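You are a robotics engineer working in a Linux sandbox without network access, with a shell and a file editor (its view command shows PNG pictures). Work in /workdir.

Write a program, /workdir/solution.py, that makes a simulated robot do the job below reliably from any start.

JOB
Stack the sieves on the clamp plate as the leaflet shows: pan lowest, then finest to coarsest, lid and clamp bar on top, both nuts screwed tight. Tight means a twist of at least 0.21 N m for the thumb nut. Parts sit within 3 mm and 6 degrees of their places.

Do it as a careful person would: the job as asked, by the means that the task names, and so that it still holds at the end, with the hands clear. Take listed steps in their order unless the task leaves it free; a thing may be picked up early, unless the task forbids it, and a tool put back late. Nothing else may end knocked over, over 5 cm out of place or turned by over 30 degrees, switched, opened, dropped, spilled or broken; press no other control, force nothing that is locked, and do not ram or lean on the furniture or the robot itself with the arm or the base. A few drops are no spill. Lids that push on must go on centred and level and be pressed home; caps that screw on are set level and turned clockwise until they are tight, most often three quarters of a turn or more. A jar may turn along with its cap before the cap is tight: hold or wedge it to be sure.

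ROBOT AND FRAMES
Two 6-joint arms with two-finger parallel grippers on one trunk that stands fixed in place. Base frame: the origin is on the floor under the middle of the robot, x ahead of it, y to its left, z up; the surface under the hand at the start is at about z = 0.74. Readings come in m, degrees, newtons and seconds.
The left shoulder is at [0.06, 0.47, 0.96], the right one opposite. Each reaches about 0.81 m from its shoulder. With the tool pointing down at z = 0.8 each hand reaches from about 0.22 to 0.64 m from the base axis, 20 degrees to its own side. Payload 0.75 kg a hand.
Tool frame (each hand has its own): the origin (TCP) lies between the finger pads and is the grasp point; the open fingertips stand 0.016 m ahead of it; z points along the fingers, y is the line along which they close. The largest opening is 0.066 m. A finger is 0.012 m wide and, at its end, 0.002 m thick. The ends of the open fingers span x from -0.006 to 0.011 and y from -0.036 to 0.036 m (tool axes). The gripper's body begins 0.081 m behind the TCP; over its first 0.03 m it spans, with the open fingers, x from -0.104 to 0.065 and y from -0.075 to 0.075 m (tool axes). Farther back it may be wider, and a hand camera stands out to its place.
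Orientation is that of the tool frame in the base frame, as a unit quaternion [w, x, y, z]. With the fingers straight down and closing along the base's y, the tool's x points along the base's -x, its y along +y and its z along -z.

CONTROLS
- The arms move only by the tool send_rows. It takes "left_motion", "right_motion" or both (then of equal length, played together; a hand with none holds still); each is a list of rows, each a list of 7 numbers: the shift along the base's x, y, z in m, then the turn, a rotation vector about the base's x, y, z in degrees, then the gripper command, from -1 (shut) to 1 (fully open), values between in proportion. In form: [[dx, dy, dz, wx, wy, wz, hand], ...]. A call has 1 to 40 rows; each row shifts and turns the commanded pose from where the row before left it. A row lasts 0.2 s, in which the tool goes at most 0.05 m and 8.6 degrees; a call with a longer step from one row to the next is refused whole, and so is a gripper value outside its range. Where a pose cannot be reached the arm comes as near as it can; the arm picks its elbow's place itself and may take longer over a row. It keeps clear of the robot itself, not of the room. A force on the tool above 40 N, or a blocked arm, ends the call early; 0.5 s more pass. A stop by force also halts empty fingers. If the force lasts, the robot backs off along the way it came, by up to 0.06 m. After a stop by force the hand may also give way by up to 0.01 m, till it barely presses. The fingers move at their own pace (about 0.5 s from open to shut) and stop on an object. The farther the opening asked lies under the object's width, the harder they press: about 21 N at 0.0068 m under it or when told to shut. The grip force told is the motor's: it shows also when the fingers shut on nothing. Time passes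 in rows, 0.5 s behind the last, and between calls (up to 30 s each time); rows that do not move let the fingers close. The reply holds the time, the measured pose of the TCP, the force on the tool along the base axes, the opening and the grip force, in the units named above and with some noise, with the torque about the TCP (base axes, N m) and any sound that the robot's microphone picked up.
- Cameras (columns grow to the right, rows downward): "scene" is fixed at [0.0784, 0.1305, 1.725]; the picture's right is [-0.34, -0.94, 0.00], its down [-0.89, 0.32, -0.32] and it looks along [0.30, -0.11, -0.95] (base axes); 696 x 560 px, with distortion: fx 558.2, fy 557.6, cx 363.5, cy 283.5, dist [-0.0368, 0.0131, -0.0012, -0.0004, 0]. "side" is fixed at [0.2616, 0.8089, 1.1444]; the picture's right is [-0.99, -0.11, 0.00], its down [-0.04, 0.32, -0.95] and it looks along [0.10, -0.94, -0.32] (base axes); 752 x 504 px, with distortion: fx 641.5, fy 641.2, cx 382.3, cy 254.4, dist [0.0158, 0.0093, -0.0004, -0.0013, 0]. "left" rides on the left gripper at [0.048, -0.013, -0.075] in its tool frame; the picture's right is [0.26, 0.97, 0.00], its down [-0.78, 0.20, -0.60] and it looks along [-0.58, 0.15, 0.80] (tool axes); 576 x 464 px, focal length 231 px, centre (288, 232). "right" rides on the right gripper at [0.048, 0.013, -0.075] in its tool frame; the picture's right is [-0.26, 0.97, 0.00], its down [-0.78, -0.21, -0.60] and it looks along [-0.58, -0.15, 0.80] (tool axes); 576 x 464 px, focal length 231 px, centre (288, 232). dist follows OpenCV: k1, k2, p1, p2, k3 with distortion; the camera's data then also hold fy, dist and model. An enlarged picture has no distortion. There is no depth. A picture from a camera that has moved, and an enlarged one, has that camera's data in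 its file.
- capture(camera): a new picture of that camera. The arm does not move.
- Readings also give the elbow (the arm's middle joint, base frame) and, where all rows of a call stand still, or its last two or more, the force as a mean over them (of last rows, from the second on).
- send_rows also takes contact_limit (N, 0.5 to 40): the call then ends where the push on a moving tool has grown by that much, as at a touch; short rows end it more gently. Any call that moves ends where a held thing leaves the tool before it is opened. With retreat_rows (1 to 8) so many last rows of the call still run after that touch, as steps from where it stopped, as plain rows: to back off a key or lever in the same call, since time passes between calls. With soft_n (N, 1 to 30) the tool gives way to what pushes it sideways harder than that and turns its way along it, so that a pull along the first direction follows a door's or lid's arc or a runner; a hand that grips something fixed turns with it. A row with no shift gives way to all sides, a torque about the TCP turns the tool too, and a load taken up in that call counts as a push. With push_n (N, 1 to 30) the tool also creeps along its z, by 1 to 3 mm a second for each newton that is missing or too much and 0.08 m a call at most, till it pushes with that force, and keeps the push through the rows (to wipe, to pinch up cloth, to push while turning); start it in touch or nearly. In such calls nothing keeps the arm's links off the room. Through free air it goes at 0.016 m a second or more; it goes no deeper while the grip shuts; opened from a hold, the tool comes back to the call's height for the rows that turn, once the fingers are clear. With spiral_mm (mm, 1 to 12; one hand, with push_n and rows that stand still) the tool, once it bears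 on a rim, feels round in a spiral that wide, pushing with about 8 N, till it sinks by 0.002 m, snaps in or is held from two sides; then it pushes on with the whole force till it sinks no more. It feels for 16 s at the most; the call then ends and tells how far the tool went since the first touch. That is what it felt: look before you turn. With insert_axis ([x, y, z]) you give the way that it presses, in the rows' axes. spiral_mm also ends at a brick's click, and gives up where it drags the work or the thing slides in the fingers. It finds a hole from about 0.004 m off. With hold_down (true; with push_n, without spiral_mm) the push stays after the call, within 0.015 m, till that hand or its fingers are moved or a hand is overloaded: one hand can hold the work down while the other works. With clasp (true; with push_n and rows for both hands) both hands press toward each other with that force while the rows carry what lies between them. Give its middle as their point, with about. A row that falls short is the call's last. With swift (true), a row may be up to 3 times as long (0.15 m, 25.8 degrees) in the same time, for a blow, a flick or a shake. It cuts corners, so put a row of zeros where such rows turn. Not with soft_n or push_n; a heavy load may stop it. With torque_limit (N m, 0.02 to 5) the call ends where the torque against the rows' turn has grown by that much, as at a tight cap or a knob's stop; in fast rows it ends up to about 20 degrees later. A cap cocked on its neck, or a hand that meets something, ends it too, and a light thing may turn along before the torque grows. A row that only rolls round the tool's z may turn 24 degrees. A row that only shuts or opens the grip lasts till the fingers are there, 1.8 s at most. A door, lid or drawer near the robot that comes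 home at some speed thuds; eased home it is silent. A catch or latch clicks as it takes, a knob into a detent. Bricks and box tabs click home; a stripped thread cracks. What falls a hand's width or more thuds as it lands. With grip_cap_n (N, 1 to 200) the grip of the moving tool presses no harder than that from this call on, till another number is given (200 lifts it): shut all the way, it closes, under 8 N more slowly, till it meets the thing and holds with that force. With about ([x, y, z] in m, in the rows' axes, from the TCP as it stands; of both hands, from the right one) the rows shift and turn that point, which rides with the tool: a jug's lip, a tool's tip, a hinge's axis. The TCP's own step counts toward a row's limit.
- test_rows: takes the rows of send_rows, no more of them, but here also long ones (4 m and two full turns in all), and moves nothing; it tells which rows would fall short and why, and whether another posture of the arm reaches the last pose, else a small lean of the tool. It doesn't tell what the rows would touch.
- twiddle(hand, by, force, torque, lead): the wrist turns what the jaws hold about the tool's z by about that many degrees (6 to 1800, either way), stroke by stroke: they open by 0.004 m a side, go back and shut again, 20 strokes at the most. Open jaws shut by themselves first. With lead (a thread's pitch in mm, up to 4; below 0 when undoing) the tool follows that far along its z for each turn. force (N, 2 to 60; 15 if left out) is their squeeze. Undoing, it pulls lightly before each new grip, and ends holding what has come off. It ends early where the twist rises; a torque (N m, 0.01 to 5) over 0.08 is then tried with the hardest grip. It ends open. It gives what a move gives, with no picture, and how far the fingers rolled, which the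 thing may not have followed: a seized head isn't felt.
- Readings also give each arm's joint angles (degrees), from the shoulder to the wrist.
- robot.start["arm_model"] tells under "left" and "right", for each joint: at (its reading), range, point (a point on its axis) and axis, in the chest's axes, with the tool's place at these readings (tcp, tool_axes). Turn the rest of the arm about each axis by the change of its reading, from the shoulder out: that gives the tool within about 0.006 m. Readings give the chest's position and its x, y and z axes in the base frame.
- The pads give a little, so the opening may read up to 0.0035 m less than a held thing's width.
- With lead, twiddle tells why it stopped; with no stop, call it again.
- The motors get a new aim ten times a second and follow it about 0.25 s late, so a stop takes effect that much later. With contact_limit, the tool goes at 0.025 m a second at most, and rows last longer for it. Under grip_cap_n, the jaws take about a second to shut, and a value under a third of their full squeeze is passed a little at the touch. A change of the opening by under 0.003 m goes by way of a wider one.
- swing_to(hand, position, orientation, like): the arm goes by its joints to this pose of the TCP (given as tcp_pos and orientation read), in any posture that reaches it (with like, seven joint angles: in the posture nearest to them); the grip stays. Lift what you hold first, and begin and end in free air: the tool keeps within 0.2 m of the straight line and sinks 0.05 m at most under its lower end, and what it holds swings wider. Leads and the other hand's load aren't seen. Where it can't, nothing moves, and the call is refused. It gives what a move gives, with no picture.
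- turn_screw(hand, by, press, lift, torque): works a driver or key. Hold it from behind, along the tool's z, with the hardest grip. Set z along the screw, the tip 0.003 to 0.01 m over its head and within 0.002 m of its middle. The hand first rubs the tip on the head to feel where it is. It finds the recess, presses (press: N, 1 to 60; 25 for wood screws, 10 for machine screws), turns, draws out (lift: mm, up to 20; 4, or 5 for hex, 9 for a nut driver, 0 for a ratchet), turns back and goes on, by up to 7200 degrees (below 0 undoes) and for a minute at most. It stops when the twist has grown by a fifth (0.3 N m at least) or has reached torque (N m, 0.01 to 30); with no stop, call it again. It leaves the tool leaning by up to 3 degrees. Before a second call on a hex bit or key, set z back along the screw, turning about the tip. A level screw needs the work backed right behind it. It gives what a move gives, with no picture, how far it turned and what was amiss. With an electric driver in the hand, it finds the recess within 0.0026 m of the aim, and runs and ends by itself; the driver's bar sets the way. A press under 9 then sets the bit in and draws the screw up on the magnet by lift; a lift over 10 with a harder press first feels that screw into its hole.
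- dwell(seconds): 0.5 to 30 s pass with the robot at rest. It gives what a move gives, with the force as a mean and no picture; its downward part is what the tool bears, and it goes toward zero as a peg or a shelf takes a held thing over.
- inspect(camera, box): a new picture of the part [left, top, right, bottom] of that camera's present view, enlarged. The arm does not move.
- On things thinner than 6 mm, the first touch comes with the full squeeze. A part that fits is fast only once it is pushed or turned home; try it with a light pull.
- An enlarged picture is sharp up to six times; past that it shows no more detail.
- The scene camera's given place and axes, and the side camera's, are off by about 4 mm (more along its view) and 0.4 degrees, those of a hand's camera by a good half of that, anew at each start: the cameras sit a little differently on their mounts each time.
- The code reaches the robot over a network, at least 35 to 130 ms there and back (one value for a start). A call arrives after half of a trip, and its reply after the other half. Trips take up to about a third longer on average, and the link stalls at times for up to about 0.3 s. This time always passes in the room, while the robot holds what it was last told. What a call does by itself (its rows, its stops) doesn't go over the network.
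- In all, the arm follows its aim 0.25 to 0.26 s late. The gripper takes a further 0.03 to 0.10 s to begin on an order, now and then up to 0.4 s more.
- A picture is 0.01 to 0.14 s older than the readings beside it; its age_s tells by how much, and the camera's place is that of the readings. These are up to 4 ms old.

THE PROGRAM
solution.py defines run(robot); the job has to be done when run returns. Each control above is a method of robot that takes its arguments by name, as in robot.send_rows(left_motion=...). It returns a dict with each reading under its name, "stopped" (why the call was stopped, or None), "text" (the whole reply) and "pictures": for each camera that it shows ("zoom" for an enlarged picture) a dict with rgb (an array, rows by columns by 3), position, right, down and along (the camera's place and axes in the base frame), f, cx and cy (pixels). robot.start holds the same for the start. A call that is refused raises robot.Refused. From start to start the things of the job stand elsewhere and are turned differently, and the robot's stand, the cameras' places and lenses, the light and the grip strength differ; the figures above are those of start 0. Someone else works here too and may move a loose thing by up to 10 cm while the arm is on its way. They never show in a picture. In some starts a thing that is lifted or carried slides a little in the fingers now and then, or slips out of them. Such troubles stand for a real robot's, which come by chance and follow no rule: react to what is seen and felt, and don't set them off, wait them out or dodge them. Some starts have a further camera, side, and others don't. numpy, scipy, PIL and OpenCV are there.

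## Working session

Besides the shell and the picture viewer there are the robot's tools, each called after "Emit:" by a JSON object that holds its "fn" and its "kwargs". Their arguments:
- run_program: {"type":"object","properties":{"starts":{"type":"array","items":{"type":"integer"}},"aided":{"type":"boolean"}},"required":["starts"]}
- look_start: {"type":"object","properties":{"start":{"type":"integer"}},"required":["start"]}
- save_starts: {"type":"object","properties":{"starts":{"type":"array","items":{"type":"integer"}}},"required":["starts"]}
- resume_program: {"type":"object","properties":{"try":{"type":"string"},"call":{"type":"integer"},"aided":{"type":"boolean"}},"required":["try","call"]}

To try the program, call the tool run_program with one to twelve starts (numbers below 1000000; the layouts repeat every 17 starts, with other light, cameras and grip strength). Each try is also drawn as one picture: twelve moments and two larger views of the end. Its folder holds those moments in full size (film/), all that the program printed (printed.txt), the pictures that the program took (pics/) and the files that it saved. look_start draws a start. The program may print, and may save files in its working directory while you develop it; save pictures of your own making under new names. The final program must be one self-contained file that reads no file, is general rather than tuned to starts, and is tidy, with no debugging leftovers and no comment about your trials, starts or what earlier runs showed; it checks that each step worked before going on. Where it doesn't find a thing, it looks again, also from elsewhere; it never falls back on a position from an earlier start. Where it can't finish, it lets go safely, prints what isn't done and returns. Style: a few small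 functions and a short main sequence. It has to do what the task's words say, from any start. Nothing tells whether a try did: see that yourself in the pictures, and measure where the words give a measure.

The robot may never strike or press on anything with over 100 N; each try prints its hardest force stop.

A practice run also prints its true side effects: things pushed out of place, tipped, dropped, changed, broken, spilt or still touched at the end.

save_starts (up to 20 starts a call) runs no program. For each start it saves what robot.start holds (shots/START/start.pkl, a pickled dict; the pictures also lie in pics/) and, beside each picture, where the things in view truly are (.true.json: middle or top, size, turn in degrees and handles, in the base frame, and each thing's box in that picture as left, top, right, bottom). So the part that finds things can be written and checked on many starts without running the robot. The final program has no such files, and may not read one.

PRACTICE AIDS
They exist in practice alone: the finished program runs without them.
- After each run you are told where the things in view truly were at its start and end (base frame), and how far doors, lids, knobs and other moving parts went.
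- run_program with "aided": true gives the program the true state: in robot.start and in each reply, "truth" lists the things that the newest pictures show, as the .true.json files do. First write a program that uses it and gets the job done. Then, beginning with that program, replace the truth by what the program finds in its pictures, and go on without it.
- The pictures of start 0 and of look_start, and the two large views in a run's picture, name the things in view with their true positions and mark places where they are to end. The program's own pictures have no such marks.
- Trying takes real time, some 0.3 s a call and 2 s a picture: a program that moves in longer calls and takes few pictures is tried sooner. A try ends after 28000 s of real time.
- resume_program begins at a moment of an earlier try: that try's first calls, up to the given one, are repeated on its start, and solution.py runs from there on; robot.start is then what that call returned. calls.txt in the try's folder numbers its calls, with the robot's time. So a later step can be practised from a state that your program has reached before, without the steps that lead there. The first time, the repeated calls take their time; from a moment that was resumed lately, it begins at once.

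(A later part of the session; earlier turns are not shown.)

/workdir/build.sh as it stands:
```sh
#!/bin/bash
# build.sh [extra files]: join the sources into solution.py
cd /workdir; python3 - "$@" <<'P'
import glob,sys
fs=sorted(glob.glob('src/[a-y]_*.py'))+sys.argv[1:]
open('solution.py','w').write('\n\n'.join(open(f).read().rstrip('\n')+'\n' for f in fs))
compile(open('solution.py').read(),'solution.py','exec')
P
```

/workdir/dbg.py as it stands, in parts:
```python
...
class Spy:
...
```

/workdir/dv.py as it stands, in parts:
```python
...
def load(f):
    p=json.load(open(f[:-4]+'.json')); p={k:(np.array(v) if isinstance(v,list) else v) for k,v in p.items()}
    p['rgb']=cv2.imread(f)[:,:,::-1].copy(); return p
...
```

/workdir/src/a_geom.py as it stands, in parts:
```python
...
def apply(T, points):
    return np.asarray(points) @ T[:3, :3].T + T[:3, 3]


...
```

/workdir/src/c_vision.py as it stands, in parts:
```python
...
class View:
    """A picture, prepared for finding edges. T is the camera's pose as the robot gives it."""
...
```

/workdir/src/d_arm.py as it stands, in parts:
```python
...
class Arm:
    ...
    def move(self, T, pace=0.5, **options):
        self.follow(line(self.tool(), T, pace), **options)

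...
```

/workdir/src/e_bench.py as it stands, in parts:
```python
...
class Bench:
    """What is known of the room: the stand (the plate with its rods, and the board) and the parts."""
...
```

```bash
cd /workdir && cat dbg.py t2.py t5.py off.py dv.py mont.py; ls shots/0 shots/0/pics; ls runs | tail -30
```

```text
import time as _time, pickle, os
np.set_printoptions(suppress=True,linewidth=200,precision=2)
_n=[0]
def mmdeg(s): return '[%s]'%' '.join('%.1f'%x for x in np.array(s)/np.r_[[MM]*3,[DEG]*3][:len(s)])
def log(*a):
    with open('log.txt','a') as f: print('%.0f'%_time.process_time(),*a,file=f)
def show(view,T,things,screens,text,s=1.5):
    im=(255*(view.rgb/255)**.7).astype(np.uint8)[:,:,::-1].copy()
    im=cv2.resize(im,None,fx=s,fy=s,interpolation=cv2.INTER_CUBIC)
    if things:
      e=Edges(view,T,things,screens)
      if len(e.points):
        px,n,J=e.project(T); o,w,_=e.match(T,1.0)
        for p,k in zip(px,w*np.exp(-.5*o**2)): cv2.circle(im,tuple(int(round(((x+.5)*s-.5)*8)) for x in p),8,((0,255,0) if k>.4 else (0,0,255)),-1,cv2.LINE_AA,3)
    if view.T[2,3]<1.4 and abs(view.T[1,3])<.7: im=im[::-1,::-1].copy()
    _n[0]+=1; cv2.putText(im,text,(4,im.shape[0]-8),0,.6,(0,255,255),2); cv2.imwrite('d%03d.jpg'%_n[0],im); log('d%03d'%_n[0],text)
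def truth_bench(bench,truth):
    for t in truth:
        n=t['name'];c=np.array(t['centre']);c[2]-=t['size'][2]/2
        if 'board' in n or 'leaf' in n: continue
        if 'plate' in n: continue
        if 'bar' in n: bench.stand=shift(c[0]+.125,c[1],.768)
        n={'sieve pan':'pan','sieve lid':'lid','clamp bar':'bar','thumb nut':'nut'}.get(n,n)
        bench.parts.append(Part(n,{'pan':PAN,'lid':LID,'bar':BAR,'nut':NUT}.get(n,SIEVE),shift(*c)))
SH=dict(PAN=PAN,SIEVE=SIEVE,LID=LID,BAR=BAR,NUT=NUT)
def save(bench):
    f='state%d.pkl'%bench.robot.n;log(f)
    pickle.dump(dict(stand=bench.stand,trunk=bench.trunk,parts=[(p.name,[k for k in SH if SH[k] is p.shape][0],p.T,p.done) for p in bench.parts],arms=[{k:v for k,v in a.__dict__.items() if k not in('robot','part','lens')} for a in bench.arms]),open(f,'wb'))
def restore(robot,f):
    d=pickle.loads(f);b=Bench.__new__(Bench);b.robot=robot;b.stand=d['stand'];b.trunk=d['trunk'];b.parts=[Part(n,SH[s],T,x) for n,s,T,x in d['parts']];b.arms=[]
    for x in d['arms']:
        a=Arm.__new__(Arm);a.__dict__.update(x);a.robot=robot;a.part=None;a.lens=View(dict(f=231,cx=288,cy=232,right=[1,0,0],down=[0,1,0],along=[0,0,1],position=[0,0,0],rgb=np.zeros((464,576,3),np.uint8)));b.arms.append(a)
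    return b
class Spy:
    def __init__(s,r): s.r=r;s.n=0;s.start=r.start;s.Refused=r.Refused
    def __getattr__(s,k):
        def call(**kw):
            s.n+=1;o=getattr(s.r,k)(**kw);s.last=o
            x=[l for l in o['text'].split('\n') if not l.startswith(('left_','right_','time_s','chest','left joints allow','right joints allow'))]
            if x and k not in('capture','inspect'): log('TEXT',s.n,x)
            return o
        return call
def trace(a,q0,qt):
    f=lambda x:' '.join('%.2f'%v for v in x)
    with open('trace.txt','a') as o: print(a.name[0],f(qt/DEG),'|',f((qt-q0)/DEG),'|',f((a.q-qt)/DEG),'|',f(step_to(links(qt)[-1],links(a.q)[-1])[:3]/MM),'|',f(a.bias/np.repeat((MM,DEG),3)),file=o)
def run(robot):
    robot=Spy(robot);bench=Bench(robot)
    for a in bench.arms: a.move(a.parking,1.5)
    truth_bench(bench,robot.capture(camera='scene')['truth'])
    for a in bench.arms:
        calibrate(a,bench);park(a,bench)
    last=None
    for i,name in enumerate(STACK):
        part=[p for p in bench.parts if p.name==name][0]
        goal=bench.stand@shift(z=.001+.026*i if i<7 else .165)
        merit,arm,grasp=best_grasp(bench.arms,bench.obstacles(but=part),part.shape,[part.T,goal])
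        log('==',name,merit,arm.name,180-tilt(grasp.T)/DEG,grasp.T[:3,3]/MM)
        if last not in (None,arm): park(last,bench)
        last=arm
        pick(arm,bench,part,grasp);put(arm,bench,grasp,goal,.006 if i<7 else .02);part.done=True;save(bench)
    park(last,bench);save(bench)
def rep(arm,tag,T):
    r=arm.reply;n=arm.name
    log(tag,mmdeg(step_to(T,arm.tool())),'w',arm.width,r[n+'_finger_force'],'F',r[n+'_contact_force'],'M',r[n+'_moment'],'Mz %.3f'%(np.dot(r[n+'_moment'],arm.tool()[:3,2])/arm.tool()[2,2]))
def peek(bench):
    r=bench.robot.inspect(camera='side',box=[245,150,330,215])
    log('   truth',[(t['centre'],t['yaw'],t['tilt']) for t in r['truth'] if ('nut' in t['name'] or 'bar' in t['name']) and t['centre'][2]>.9])
def run(robot):
    robot=Spy(robot);bench=restore(robot,STATE);arm=bench.arms[1]
    n0,nut=[p for p in bench.parts if p.name=='nut'];n0.T=shift(.487,-.099,.9423)
    arm.move(shift(z=.03)@arm.tool())
    grasp=list(grasps(NUT))[5];goal=bench.stand@shift(y=ROD_Y,z=ROD_TOP-NUT_ENTRY)
    pick(arm,bench,nut,grasp);things=bench.obstacles(but=nut)
    S=widest_stroke(arm,things,goal,Grasp(inv(arm.hold),.04,.03));log(len(S))
    seat(arm,bench,S[0],NUT_ENTRY);peek(bench)
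    arm.follow(shift(z=-.002)@S@inv(arm.hold),free=False);peek(bench)
    arm.grip(.04);arm.part=None;nut.T=goal;arm.move(shift(z=.03)@arm.tool());park(arm,bench)
    arm=bench.arms[0];arm.opening=.04
    S=widest_stroke(arm,things,goal,grasp)@grasp.T;log(len(S));z=-.0003
    travel(arm,bench,shift(z=.03)@S[-1]);sight(arm,bench,arm.picture());arm.move(S[-1])
    for k in range(22):
        P=shift(z=z)@S
        arm.follow(P[::-1][2::2]);arm.settle(P[0],within=1.2*MM);arm.P=P;save(bench)
        arm.grip(0);z-=PITCH*(len(S)-1)/72
        try:
            arm.follow(P[1:],free=False,torque_limit=.25);rep(arm,k,P[-1])
        except Trouble as e:
            rep(arm,k,P[-1]);peek(bench);arm.note(robot.dwell(seconds=1));rep(arm,k,P[-1]);arm.grip(.04);peek(bench);save(bench);break
        arm.grip(.04)
        if k>13: peek(bench)
from dv import *
import sys,time
g=lib();exec(open('dbg.py').read(),g);globals().update(g)
g['log']=print
class Fake:
    def __init__(s,n): s.start=pickle.load(open(f'shots/{n}/start.pkl','rb'))
def fake_bench(n):
    b=Bench(Fake(n));truth_bench(b,truth(n));return b
import numpy as np, json, cv2, pickle, glob
np.set_printoptions(suppress=True,linewidth=200,precision=4)
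def load(f):
    p=json.load(open(f[:-4]+'.json')); p={k:(np.array(v) if isinstance(v,list) else v) for k,v in p.items()}
    p['rgb']=cv2.imread(f)[:,:,::-1].copy(); return p
def ray(p,u,v): return p['along']+p['right']*(u-p['cx'])/p['f']+p['down']*(v-p['cy'])/p['f']
def hit(p,u,v,val,ax=2):
    d=ray(p,u,v); return p['position']+d*(val-p['position'][ax])/d[ax]
def plot(series,title='',w=300,h=240,dots=False):
    im=np.full((h,w,3),255,np.uint8); X=np.concatenate([s[0] for s in series]);Y=np.concatenate([s[1] for s in series])
    x0,x1,y0,y1=X.min(),X.max()+1e-9,Y.min(),Y.max()+1e-9
    f=lambda x,y:np.c_[10+(np.array(x)-x0)/(x1-x0)*(w-20),h-16-(np.array(y)-y0)/(y1-y0)*(h-34)].round().astype(np.int32)
    cols=[(200,0,0),(0,150,0),(0,0,220),(0,150,200),(200,0,200),(0,0,0)]
    if y0<0<y1: cv2.polylines(im,[f([x0,x1],[0,0])],False,(200,200,200))
    for i,(x,y) in enumerate(series):
        if not dots: cv2.polylines(im,[f(x,y)],False,cols[i%6],1,cv2.LINE_AA)
        for p in f(x,y): cv2.circle(im,tuple(map(int,p)),1,cols[i%6],-1)
    cv2.putText(im,f'{title} y[{y0:.2f},{y1:.2f}]',(4,12),0,.42,(0,0,0),1); cv2.putText(im,f'x[{x0:.2f},{x1:.2f}]',(4,h-3),0,.42,(0,0,0),1)
    return im
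def grid(ims,cols):
    ims=list(ims)
    while len(ims)%cols: ims.append(ims[0]*0)
    return np.vstack([np.hstack(ims[i:i+cols]) for i in range(0,len(ims),cols)])
def lib(*names):
    g={'__name__':'dv'}
    for f in sorted(glob.glob('/workdir/src/[a-y]_*.py')):
        if not names or f.split('/')[-1][0] in names: exec(compile(open(f).read(),f,'exec'),g)
    return g
def overlay(g,view,T,things,screens=(),im=None,s=2,col=None):
    if im is None:
        im=(255*(view.rgb/255)**.7).astype(np.uint8)[:,:,::-1].copy(); im[view.blocked>0]//=2
        im=cv2.resize(im,None,fx=s,fy=s,interpolation=cv2.INTER_CUBIC)
    e=g['Edges'](view,T,things,screens)
    if len(e.points):
        px,n,J=e.project(T); o,w,_=e.match(T,1.0)
        for p,k in zip(px,w*np.exp(-.5*o**2)): cv2.circle(im,tuple(int(round(((x+.5)*s-.5)*8)) for x in p),8,col or ((0,255,0) if k>.4 else (0,0,255)),-1,cv2.LINE_AA,3)
    return im
def truth(s):
    T={}
    for f in glob.glob(f'/workdir/shots/{s%17}/pics/*.true.json'):
        for t in json.load(open(f))['things']: T[(t['name'],tuple(t['centre']))]=t
    return list(T.values())
import sys,cv2,numpy as np
# mont.py out cols width files...
out,cols,w=sys.argv[1],int(sys.argv[2]),int(sys.argv[3])
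ims=[]
for f in sys.argv[4:]:
    im=cv2.imread(f); h=int(w*0.805)
    s=min(w/im.shape[1],h/im.shape[0]); im=cv2.resize(im,None,fx=s,fy=s,interpolation=cv2.INTER_AREA if s<1 else cv2.INTER_CUBIC)
    c=np.zeros((h,w,3),np.uint8); c[:im.shape[0],:im.shape[1]]=im[:h,:w]
    cv2.putText(c,f.split('/')[-1][:-4],(4,14),0,0.45,(0,255,255),1); ims.append(c)
while len(ims)%cols: ims.append(ims[0]*0)
cv2.imwrite(out,np.vstack([np.hstack(ims[i:i+cols]) for i in range(0,len(ims),cols)]))
shots/0:
pics
start.pkl

shots/0/pics:
000_left.json
000_left.png
000_left.true.json
000_right.json
000_right.png
000_right.true.json
000_scene.json
000_scene.png
000_scene.true.json
000_side.json
000_side.png
000_side.true.json
002_start0
003_start0
004_start0
004_start1
005_start0
005_start1
006_start0
006_start2
006_start3
007_start1
007_start2
008_start2
009_start2
010_start2
011_start0
012_start0
013_start0
014_start0
015_start0
016_start0
017_start0
018_start0
019_start0
020_start0
021_start0
022_start0
023_start0
024_start0
025_start0
026_start0
```

View /workdir/start0/pics/000_scene.png

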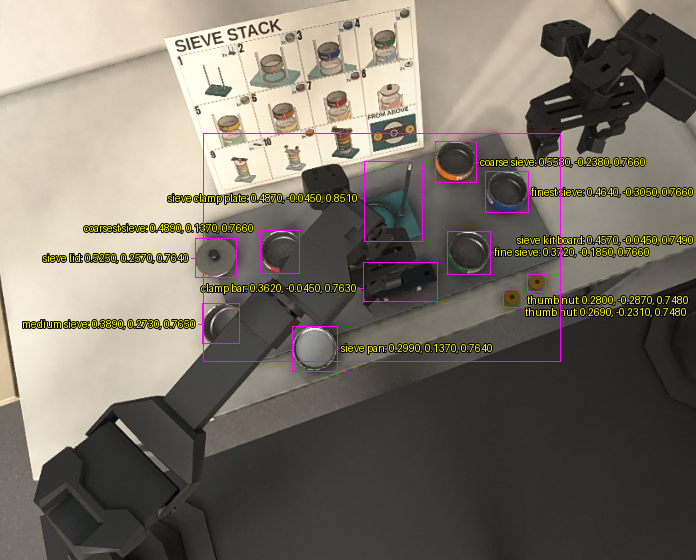

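```bash
cd /workdir && cat > t6.py <<'E'
def run(robot):
    robot=Spy(robot);bench=Bench(robot)
    for a in bench.arms: a.move(a.parking,1.5)
    r=robot.capture(camera='scene');v=View(r['pictures']['scene']);out=[]
    for t in r['truth']:
        if 'board' in t['name'] or 'leaf' in t['name']: continue
        box=v.box(apply(inv(v.T),t['centre']),.12 if 'plate' in t['name'] else .08 if 'bar' in t['name'] else .06)
        robot.inspect(camera='scene',box=box);out.append((t,box))
    pickle.dump((r['truth'],out,{k:x for k,x in robot.start.items() if k!='pictures'}),open('survey.pkl','wb'))
E
./build.sh dbg.py t6.py; df -h /workdir | tail -1
```

```text
/dev/vda        252G  2.3G   79G   3% /
```

Emit:
{"fn": "run_program", "kwargs": {"starts": [4,5,6,7,8,9,10,11,12,13,14,15], "aided": true}}

```text
start 4: the program ran to its end; ended at 10 s after 13 calls; force stops 0; side effects: none; picture: runs/027_start4/film.png
truly, at the start (base frame, m): sieve pan middle [0.422, 0.145, 0.766], turned -90.0 degrees; finest sieve middle [0.537, -0.245, 0.766], turned -90.0 degrees; fine sieve middle [0.354, -0.271, 0.765], turned 36.0 degrees; medium sieve middle [0.335, 0.269, 0.762], turned -151.0 degrees; coarse sieve middle [0.621, -0.14, 0.766], turned -105.0 degrees; coarsest sieve middle [0.557, 0.184, 0.766], turned -175.0 degrees; sieve lid middle [0.596, 0.312, 0.764], turned 97.0 degrees; clamp bar middle [0.412, 0.005, 0.763], turned -90.0 degrees; thumb nut middle [0.494, -0.334, 0.748], turned 13.0 degrees; thumb nut middle [0.332, -0.112, 0.748], turned -178.0 degrees; sieve kit board middle [0.507, 0.005, 0.749], turned -90.0 degrees; sieve clamp plate middle [0.537, 0.005, 0.851], turned -90.0 degrees
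truly, at the end (base frame, m): sieve pan middle [0.422, 0.145, 0.766], turned -90.0 degrees; finest sieve middle [0.537, -0.245, 0.766], turned -90.0 degrees; fine sieve middle [0.354, -0.271, 0.765], turned 36.0 degrees; medium sieve middle [0.335, 0.269, 0.762], turned -151.0 degrees; coarse sieve middle [0.621, -0.14, 0.766], turned -105.0 degrees; coarsest sieve middle [0.557, 0.184, 0.766], turned -175.0 degrees; sieve lid middle [0.596, 0.312, 0.764], turned 97.0 degrees; clamp bar middle [0.412, 0.005, 0.763], turned -90.0 degrees; thumb nut middle [0.494, -0.334, 0.748], turned 13.0 degrees; thumb nut middle [0.332, -0.112, 0.748], turned -178.0 degrees

start 5: the program ran to its end; ended at 9 s after 13 calls; force stops 0; side effects: none; picture: runs/027_start5/film.png
truly, at the start (base frame, m): sieve pan middle [0.372, 0.095, 0.766], turned -90.0 degrees; finest sieve middle [0.396, -0.35, 0.766], turned -174.0 degrees; fine sieve middle [0.356, -0.227, 0.766], turned 42.0 degrees; medium sieve middle [0.355, 0.237, 0.766], turned 117.0 degrees; coarse sieve middle [0.487, -0.185, 0.766], turned -90.0 degrees; coarsest sieve middle [0.495, 0.1, 0.766], turned -108.0 degrees; sieve lid middle [0.581, 0.235, 0.764], turned 104.0 degrees; clamp bar middle [0.362, -0.045, 0.763], turned -90.0 degrees; thumb nut middle [0.3, -0.043, 0.75], turned -24.0 degrees; thumb nut middle [0.562, -0.297, 0.758], turned 114.0 degrees; sieve clamp plate middle [0.487, -0.045, 0.851], turned -90.0 degrees; sieve kit board middle [0.457, -0.045, 0.749], turned -90.0 degrees
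truly, at the end (base frame, m): sieve pan middle [0.372, 0.095, 0.766], turned -90.0 degrees; finest sieve middle [0.396, -0.35, 0.766], turned -174.0 degrees; fine sieve middle [0.356, -0.227, 0.766], turned 42.0 degrees; medium sieve middle [0.355, 0.237, 0.766], turned 117.0 degrees; coarse sieve middle [0.487, -0.185, 0.766], turned -90.0 degrees; coarsest sieve middle [0.495, 0.1, 0.766], turned -108.0 degrees; sieve lid middle [0.581, 0.235, 0.764], turned 104.0 degrees; clamp bar middle [0.362, -0.045, 0.763], turned -90.0 degrees; thumb nut middle [0.3, -0.043, 0.75], turned -24.0 degrees; thumb nut middle [0.562, -0.297, 0.758], turned 114.0 degrees

start 6: the program ran to its end; ended at 9 s after 13 calls; force stops 0; side effects: none; picture: runs/027_start6/film.png
truly, at the start (base frame, m): sieve pan middle [0.377, 0.098, 0.766], turned 137.0 degrees; finest sieve middle [0.572, -0.386, 0.761], turned -127.0 degrees; fine sieve middle [0.393, -0.233, 0.766], turned 42.0 degrees; medium sieve middle [0.365, 0.28, 0.763], turned 163.0 degrees; coarse sieve middle [0.526, -0.231, 0.766], turned 92.0 degrees; coarsest sieve middle [0.552, 0.126, 0.766], turned -73.0 degrees; sieve lid middle [0.499, 0.239, 0.764], turned -178.0 degrees; clamp bar middle [0.412, -0.045, 0.763], turned -90.0 degrees; thumb nut middle [0.431, -0.324, 0.758], turned 31.0 degrees; thumb nut middle [0.365, -0.35, 0.758], turned 22.0 degrees; sieve kit board middle [0.507, -0.045, 0.749], turned -90.0 degrees; sieve clamp plate middle [0.537, -0.045, 0.851], turned -90.0 degrees
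truly, at the end (base frame, m): sieve pan middle [0.377, 0.098, 0.766], turned 137.0 degrees; finest sieve middle [0.572, -0.386, 0.761], turned -127.0 degrees; fine sieve middle [0.393, -0.233, 0.766], turned 42.0 degrees; medium sieve middle [0.365, 0.28, 0.763], turned 163.0 degrees; coarse sieve middle [0.526, -0.231, 0.766], turned 92.0 degrees; coarsest sieve middle [0.552, 0.126, 0.766], turned -73.0 degrees; sieve lid middle [0.499, 0.239, 0.764], turned -178.0 degrees; clamp bar middle [0.412, -0.045, 0.763], turned -90.0 degrees; thumb nut middle [0.431, -0.324, 0.758], turned 31.0 degrees; thumb nut middle [0.365, -0.35, 0.758], turned 22.0 degrees

start 7: the program ran to its end; ended at 10 s after 13 calls; force stops 0; side effects: none; picture: runs/027_start7/film.png
truly, at the start (base frame, m): sieve pan middle [0.343, 0.21, 0.763], turned 134.0 degrees; finest sieve middle [0.504, -0.352, 0.756], turned -165.0 degrees; fine sieve middle [0.422, -0.135, 0.766], turned -90.0 degrees; medium sieve middle [0.437, 0.337, 0.762], turned 118.0 degrees; coarse sieve middle [0.614, -0.295, 0.766], turned 163.0 degrees; coarsest sieve middle [0.612, 0.217, 0.766], turned 176.0 degrees; sieve lid middle [0.557, 0.325, 0.762], turned -90.0 degrees; clamp bar middle [0.412, 0.005, 0.763], turned -90.0 degrees; thumb nut middle [0.412, -0.251, 0.758], turned 8.0 degrees; thumb nut middle [0.312, -0.142, 0.748], turned -64.0 degrees; sieve clamp plate middle [0.537, 0.005, 0.851], turned -90.0 degrees; sieve kit board middle [0.507, 0.005, 0.749], turned -90.0 degrees; sieve leaflet middle [0.805, 0.03, 0.873], turned -95.0 degrees
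truly, at the end (base frame, m): sieve pan middle [0.343, 0.21, 0.763], turned 134.0 degrees; finest sieve middle [0.504, -0.352, 0.756], turned -165.0 degrees; fine sieve middle [0.422, -0.135, 0.766], turned -90.0 degrees; medium sieve middle [0.437, 0.337, 0.762], turned 118.0 degrees; coarse sieve middle [0.614, -0.295, 0.766], turned 163.0 degrees; coarsest sieve middle [0.612, 0.217, 0.766], turned 176.0 degrees; sieve lid middle [0.557, 0.325, 0.762], turned -90.0 degrees; clamp bar middle [0.412, 0.005, 0.763], turned -90.0 degrees; thumb nut middle [0.412, -0.251, 0.758], turned 8.0 degrees; thumb nut middle [0.312, -0.142, 0.748], turned -64.0 degrees

start 8: the program ran to its end; ended at 10 s after 13 calls; force stops 0; side effects: none; picture: runs/027_start8/film.png
truly, at the start (base frame, m): sieve pan middle [0.375, 0.146, 0.766], turned 142.0 degrees; finest sieve middle [0.555, -0.334, 0.762], turned -147.0 degrees; fine sieve middle [0.346, -0.269, 0.763], turned -7.0 degrees; medium sieve middle [0.417, 0.269, 0.766], turned 83.0 degrees; coarse sieve middle [0.367, -0.157, 0.766], turned -26.0 degrees; coarsest sieve middle [0.558, 0.199, 0.766], turned -179.0 degrees; sieve lid middle [0.542, 0.31, 0.764], turned -124.0 degrees; clamp bar middle [0.412, 0.005, 0.763], turned -90.0 degrees; thumb nut middle [0.608, -0.245, 0.758], turned -111.0 degrees; thumb nut middle [0.539, -0.134, 0.758], turned 135.0 degrees; sieve kit board middle [0.507, 0.005, 0.749], turned -90.0 degrees; sieve clamp plate middle [0.537, 0.005, 0.851], turned -90.0 degrees
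truly, at the end (base frame, m): sieve pan middle [0.375, 0.146, 0.766], turned 142.0 degrees; finest sieve middle [0.555, -0.334, 0.762], turned -147.0 degrees; fine sieve middle [0.346, -0.269, 0.763], turned -7.0 degrees; medium sieve middle [0.417, 0.269, 0.766], turned 83.0 degrees; coarse sieve middle [0.367, -0.157, 0.766], turned -26.0 degrees; coarsest sieve middle [0.558, 0.199, 0.766], turned -179.0 degrees; sieve lid middle [0.542, 0.31, 0.764], turned -124.0 degrees; clamp bar middle [0.412, 0.005, 0.763], turned -90.0 degrees; thumb nut middle [0.608, -0.245, 0.758], turned -111.0 degrees; thumb nut middle [0.539, -0.134, 0.758], turned 135.0 degrees

start 9: the program ran to its end; ended at 9 s after 13 calls; force stops 0; side effects: none; picture: runs/027_start9/film.png
truly, at the start (base frame, m): sieve pan middle [0.403, 0.1, 0.766], turned -18.0 degrees; finest sieve middle [0.496, -0.386, 0.761], turned -43.0 degrees; fine sieve middle [0.366, -0.345, 0.766], turned -16.0 degrees; medium sieve middle [0.333, 0.225, 0.766], turned -18.0 degrees; coarse sieve middle [0.451, -0.221, 0.766], turned -114.0 degrees; coarsest sieve middle [0.522, 0.112, 0.766], turned 142.0 degrees; sieve lid middle [0.516, 0.234, 0.764], turned 73.0 degrees; clamp bar middle [0.362, -0.045, 0.763], turned -90.0 degrees; thumb nut middle [0.303, -0.075, 0.753], turned 114.0 degrees; thumb nut middle [0.572, -0.268, 0.758], turned 91.0 degrees; sieve clamp plate middle [0.487, -0.045, 0.851], turned -90.0 degrees; sieve kit board middle [0.457, -0.045, 0.749], turned -90.0 degrees
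truly, at the end (base frame, m): sieve pan middle [0.403, 0.1, 0.766], turned -18.0 degrees; finest sieve middle [0.496, -0.386, 0.761], turned -43.0 degrees; fine sieve middle [0.366, -0.345, 0.766], turned -16.0 degrees; medium sieve middle [0.333, 0.225, 0.766], turned -18.0 degrees; coarse sieve middle [0.451, -0.221, 0.766], turned -114.0 degrees; coarsest sieve middle [0.522, 0.112, 0.766], turned 142.0 degrees; sieve lid middle [0.516, 0.234, 0.764], turned 73.0 degrees; clamp bar middle [0.362, -0.045, 0.763], turned -90.0 degrees; thumb nut middle [0.303, -0.075, 0.753], turned 114.0 degrees; thumb nut middle [0.572, -0.268, 0.758], turned 91.0 degrees

start 10: the program ran to its end; ended at 9 s after 13 calls; force stops 0; side effects: none; picture: runs/027_start10/film.png
truly, at the start (base frame, m): sieve pan middle [0.4, 0.091, 0.766], turned -14.0 degrees; finest sieve middle [0.537, -0.32, 0.766], turned -135.0 degrees; fine sieve middle [0.303, -0.18, 0.764], turned 28.0 degrees; medium sieve middle [0.331, 0.201, 0.766], turned -113.0 degrees; coarse sieve middle [0.54, -0.192, 0.766], turned 28.0 degrees; coarsest sieve middle [0.52, 0.171, 0.766], turned -135.0 degrees; sieve lid middle [0.546, 0.286, 0.76], turned 169.0 degrees; clamp bar middle [0.362, -0.045, 0.763], turned -90.0 degrees; thumb nut middle [0.301, -0.281, 0.751], turned 114.0 degrees; thumb nut middle [0.37, -0.353, 0.758], turned -4.0 degrees; sieve clamp plate middle [0.487, -0.045, 0.851], turned -90.0 degrees; sieve kit board middle [0.457, -0.045, 0.749], turned -90.0 degrees
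truly, at the end (base frame, m): sieve pan middle [0.4, 0.091, 0.766], turned -14.0 degrees; finest sieve middle [0.537, -0.32, 0.766], turned -135.0 degrees; fine sieve middle [0.303, -0.18, 0.764], turned 28.0 degrees; medium sieve middle [0.331, 0.201, 0.766], turned -113.0 degrees; coarse sieve middle [0.54, -0.192, 0.766], turned 28.0 degrees; coarsest sieve middle [0.52, 0.171, 0.766], turned -135.0 degrees; sieve lid middle [0.546, 0.286, 0.76], turned 169.0 degrees; clamp bar middle [0.362, -0.045, 0.763], turned -90.0 degrees; thumb nut middle [0.301, -0.281, 0.751], turned 114.0 degrees; thumb nut middle [0.37, -0.353, 0.758], turned -4.0 degrees

start 11: the program ran to its end; ended at 9 s after 13 calls; force stops 0; side effects: none; picture: runs/027_start11/film.png
truly, at the start (base frame, m): sieve pan middle [0.319, 0.093, 0.766], turned -145.0 degrees; finest sieve middle [0.509, -0.323, 0.766], turned -118.0 degrees; fine sieve middle [0.321, -0.183, 0.766], turned 89.0 degrees; medium sieve middle [0.332, 0.204, 0.766], turned 1.0 degrees; coarse sieve middle [0.583, -0.215, 0.766], turned 2.0 degrees; coarsest sieve middle [0.554, 0.096, 0.766], turned 28.0 degrees; sieve lid middle [0.484, 0.301, 0.756], turned -172.0 degrees; clamp bar middle [0.362, -0.045, 0.763], turned -90.0 degrees; thumb nut middle [0.323, -0.367, 0.75], turned -155.0 degrees; thumb nut middle [0.412, -0.209, 0.758], turned -20.0 degrees; sieve clamp plate middle [0.487, -0.045, 0.851], turned -90.0 degrees; sieve kit board middle [0.457, -0.045, 0.749], turned -90.0 degrees; sieve leaflet middle [0.746, 0.023, 0.873], turned -90.0 degrees
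truly, at the end (base frame, m): sieve pan middle [0.319, 0.093, 0.766], turned -145.0 degrees; finest sieve middle [0.509, -0.323, 0.766], turned -118.0 degrees; fine sieve middle [0.321, -0.183, 0.766], turned 89.0 degrees; medium sieve middle [0.332, 0.204, 0.766], turned 1.0 degrees; coarse sieve middle [0.583, -0.215, 0.766], turned 2.0 degrees; coarsest sieve middle [0.554, 0.096, 0.766], turned 28.0 degrees; sieve lid middle [0.484, 0.301, 0.756], turned -172.0 degrees; clamp bar middle [0.362, -0.045, 0.763], turned -90.0 degrees; thumb nut middle [0.323, -0.367, 0.75], turned -155.0 degrees; thumb nut middle [0.412, -0.209, 0.758], turned -20.0 degrees

start 12: the program ran to its end; ended at 9 s after 13 calls; force stops 0; side effects: none; picture: runs/027_start12/film.png
truly, at the start (base frame, m): sieve pan middle [0.343, -0.004, 0.763], turned 141.0 degrees; finest sieve middle [0.543, -0.423, 0.766], turned 101.0 degrees; fine sieve middle [0.343, -0.373, 0.763], turned -14.0 degrees; medium sieve middle [0.409, 0.134, 0.766], turned -100.0 degrees; coarse sieve middle [0.632, -0.289, 0.766], turned -174.0 degrees; coarsest sieve middle [0.584, 0.042, 0.766], turned 106.0 degrees; sieve lid middle [0.581, 0.146, 0.764], turned 171.0 degrees; clamp bar middle [0.412, -0.145, 0.763], turned -90.0 degrees; thumb nut middle [0.325, -0.208, 0.748], turned -76.0 degrees; thumb nut middle [0.457, -0.481, 0.748], turned 164.0 degrees; sieve clamp plate middle [0.537, -0.145, 0.851], turned -90.0 degrees; sieve kit board middle [0.507, -0.145, 0.749], turned -90.0 degrees
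truly, at the end (base frame, m): sieve pan middle [0.343, -0.004, 0.763], turned 141.0 degrees; finest sieve middle [0.543, -0.423, 0.766], turned 101.0 degrees; fine sieve middle [0.343, -0.373, 0.763], turned -14.0 degrees; medium sieve middle [0.409, 0.134, 0.766], turned -100.0 degrees; coarse sieve middle [0.632, -0.289, 0.766], turned -174.0 degrees; coarsest sieve middle [0.584, 0.042, 0.766], turned 106.0 degrees; sieve lid middle [0.581, 0.146, 0.764], turned 171.0 degrees; clamp bar middle [0.412, -0.145, 0.763], turned -90.0 degrees; thumb nut middle [0.325, -0.208, 0.748], turned -76.0 degrees; thumb nut middle [0.457, -0.481, 0.748], turned 164.0 degrees

start 13: the program ran to its end; ended at 9 s after 13 calls; force stops 0; side effects: none; picture: runs/027_start13/film.png
truly, at the start (base frame, m): sieve pan middle [0.369, 0.027, 0.766], turned -90.0 degrees; finest sieve middle [0.629, -0.246, 0.766], turned -91.0 degrees; fine sieve middle [0.476, -0.411, 0.765], turned 89.0 degrees; medium sieve middle [0.375, 0.149, 0.766], turned -124.0 degrees; coarse sieve middle [0.368, -0.425, 0.763], turned -158.0 degrees; coarsest sieve middle [0.548, 0.057, 0.766], turned -99.0 degrees; sieve lid middle [0.52, 0.236, 0.76], turned -103.0 degrees; clamp bar middle [0.412, -0.095, 0.763], turned -90.0 degrees; thumb nut middle [0.571, -0.416, 0.751], turned -172.0 degrees; thumb nut middle [0.344, -0.272, 0.748], turned -22.0 degrees; sieve kit board middle [0.507, -0.095, 0.749], turned -90.0 degrees; sieve clamp plate middle [0.537, -0.095, 0.851], turned -90.0 degrees
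truly, at the end (base frame, m): sieve pan middle [0.369, 0.027, 0.766], turned -90.0 degrees; finest sieve middle [0.629, -0.246, 0.766], turned -91.0 degrees; fine sieve middle [0.476, -0.411, 0.765], turned 89.0 degrees; medium sieve middle [0.375, 0.149, 0.766], turned -124.0 degrees; coarse sieve middle [0.368, -0.425, 0.763], turned -158.0 degrees; coarsest sieve middle [0.548, 0.057, 0.766], turned -99.0 degrees; sieve lid middle [0.52, 0.236, 0.76], turned -103.0 degrees; clamp bar middle [0.412, -0.095, 0.763], turned -90.0 degrees; thumb nut middle [0.571, -0.416, 0.751], turned -172.0 degrees; thumb nut middle [0.344, -0.272, 0.748], turned -22.0 degrees

start 14: the program ran to its end; ended at 9 s after 13 calls; force stops 0; side effects: none; picture: runs/027_start14/film.png
truly, at the start (base frame, m): sieve pan middle [0.461, -0.152, 0.766], turned -61.0 degrees; finest sieve middle [0.621, -0.229, 0.766], turned -10.0 degrees; fine sieve middle [0.449, -0.361, 0.756], turned -130.0 degrees; medium sieve middle [0.453, 0.259, 0.766], turned -176.0 degrees; coarse sieve middle [0.336, -0.129, 0.762], turned 113.0 degrees; coarsest sieve middle [0.437, 0.151, 0.766], turned 169.0 degrees; sieve lid middle [0.555, 0.255, 0.764], turned -94.0 degrees; clamp bar middle [0.412, 0.005, 0.763], turned -90.0 degrees; thumb nut middle [0.598, -0.122, 0.758], turned 140.0 degrees; thumb nut middle [0.537, -0.337, 0.748], turned -97.0 degrees; sieve kit board middle [0.507, 0.005, 0.749], turned -90.0 degrees; sieve clamp plate middle [0.537, 0.005, 0.851], turned -90.0 degrees
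truly, at the end (base frame, m): sieve pan middle [0.461, -0.152, 0.766], turned -61.0 degrees; finest sieve middle [0.621, -0.229, 0.766], turned -10.0 degrees; fine sieve middle [0.449, -0.361, 0.756], turned -130.0 degrees; medium sieve middle [0.453, 0.259, 0.766], turned -176.0 degrees; coarse sieve middle [0.336, -0.129, 0.762], turned 113.0 degrees; coarsest sieve middle [0.437, 0.151, 0.766], turned 169.0 degrees; sieve lid middle [0.555, 0.255, 0.764], turned -94.0 degrees; clamp bar middle [0.412, 0.005, 0.763], turned -90.0 degrees; thumb nut middle [0.598, -0.122, 0.758], turned 140.0 degrees; thumb nut middle [0.537, -0.337, 0.748], turned -97.0 degrees

start 15: the program ran to its end; ended at 9 s after 13 calls; force stops 0; side effects: none; picture: runs/027_start15/film.png
truly, at the start (base frame, m): sieve pan middle [0.291, 0.161, 0.762], turned 90.0 degrees; finest sieve middle [0.529, -0.311, 0.765], turned 32.0 degrees; fine sieve middle [0.372, -0.135, 0.766], turned -90.0 degrees; medium sieve middle [0.415, 0.277, 0.766], turned -150.0 degrees; coarse sieve middle [0.329, -0.341, 0.758], turned 98.0 degrees; coarsest sieve middle [0.436, 0.158, 0.766], turned -90.0 degrees; sieve lid middle [0.539, 0.267, 0.764], turned -35.0 degrees; clamp bar middle [0.362, 0.005, 0.763], turned -90.0 degrees; thumb nut middle [0.276, -0.005, 0.748], turned 3.0 degrees; thumb nut middle [0.427, -0.333, 0.748], turned 78.0 degrees; sieve clamp plate middle [0.487, 0.005, 0.851], turned -90.0 degrees; sieve kit board middle [0.457, 0.005, 0.749], turned -90.0 degrees; sieve leaflet middle [0.728, -0.023, 0.873], turned -86.0 degrees
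truly, at the end (base frame, m): sieve pan middle [0.291, 0.161, 0.762], turned 90.0 degrees; finest sieve middle [0.529, -0.311, 0.765], turned 32.0 degrees; fine sieve middle [0.372, -0.135, 0.766], turned -90.0 degrees; medium sieve middle [0.415, 0.277, 0.766], turned -150.0 degrees; coarse sieve middle [0.329, -0.341, 0.758], turned 98.0 degrees; coarsest sieve middle [0.436, 0.158, 0.766], turned -90.0 degrees; sieve lid middle [0.539, 0.267, 0.764], turned -35.0 degrees; clamp bar middle [0.362, 0.005, 0.763], turned -90.0 degrees; thumb nut middle [0.276, -0.005, 0.748], turned 3.0 degrees; thumb nut middle [0.427, -0.333, 0.748], turned 78.0 degrees
```

```bash
cd /workdir && ls runs/027_start4/pics; python3 mont.py v/m.jpg 4 480 $(for s in 4 5 6 7 8 9 10 11 12 13 14 15; do ls runs/027_start$s/pics/*_scene.png | tail -1; done)
```

```text
000_left.json
000_left.png
000_right.json
000_right.png
000_scene.json
000_scene.png
000_side.json
000_side.png
004_scene.json
004_scene.png
005_zoom.json
005_zoom.png
006_zoom.json
006_zoom.png
007_zoom.json
007_zoom.png
008_zoom.json
008_zoom.png
009_zoom.json
009_zoom.png
010_zoom.json
010_zoom.png
011_zoom.json
011_zoom.png
012_zoom.json
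012_zoom.png
013_zoom.json
013_zoom.png
014_zoom.json
014_zoom.png
```

View /workdir/v/m.jpg

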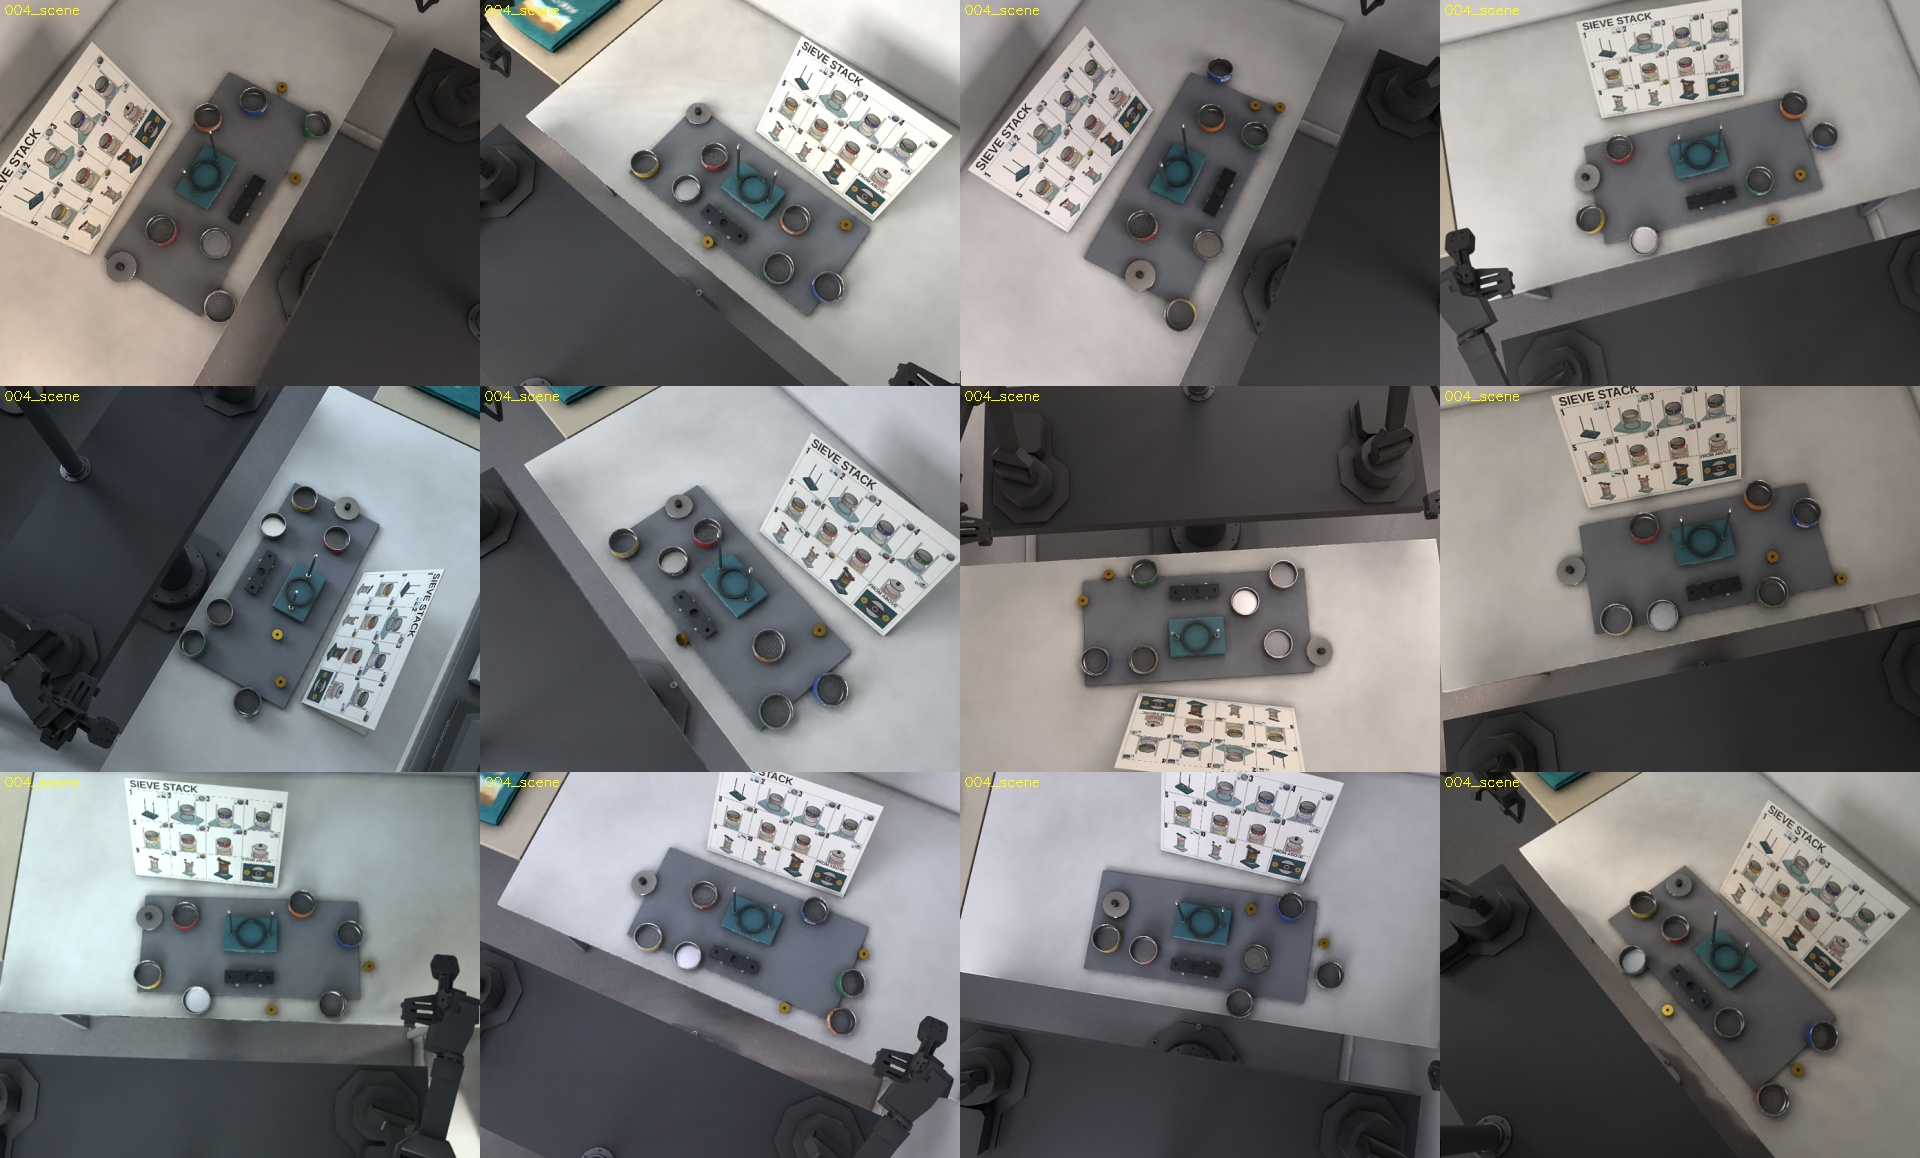

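```bash
cd /workdir && python3 mont.py v/m.jpg 10 190 $(for s in 4 8 10 14 12 9; do ls runs/027_start$s/pics/*_zoom.png; done); cat runs/027_start10/pics/005_zoom.json; python3 -c "
import pickle;d=pickle.load(open('runs/027_start10/survey.pkl','rb'));print(d[1][0]);print(d[2].keys())"; python3 -c "
import cv2;print(cv2.imread('/workdir/runs/027_start10/pics/005_zoom.png').shape)"
```

```text
{"position": [0.5823, -0.0149, 2.1582], "right": [0.0662, 0.9978, 0.0], "down": [0.9833, -0.0652, -0.1699], "along": [-0.1695, 0.0112, -0.9855], "f": 4469.8, "cx": 50.7, "cy": 124.5, "age_s": 0.086}({'name': 'sieve pan', 'centre': [0.4, 0.091, 0.766], 'size': [0.076, 0.076, 0.032], 'yaw': -14.0, 'tilt': 0, 'foot_top_z': [0.75, 0.782]}, [355, 263, 471, 356])
dict_keys(['stopped', 'text', 'time_s', 'left_tcp_pos', 'left_orientation', 'left_contact_force', 'left_moment', 'left_width', 'left_finger_force', 'left_joint angles', 'left_elbow', 'right_tcp_pos', 'right_orientation', 'right_contact_force', 'right_moment', 'right_width', 'right_finger_force', 'right_joint angles', 'right_elbow', 'chest position', 'chest axes', 'truth', 'arm_model'])
(562, 696, 3)
```

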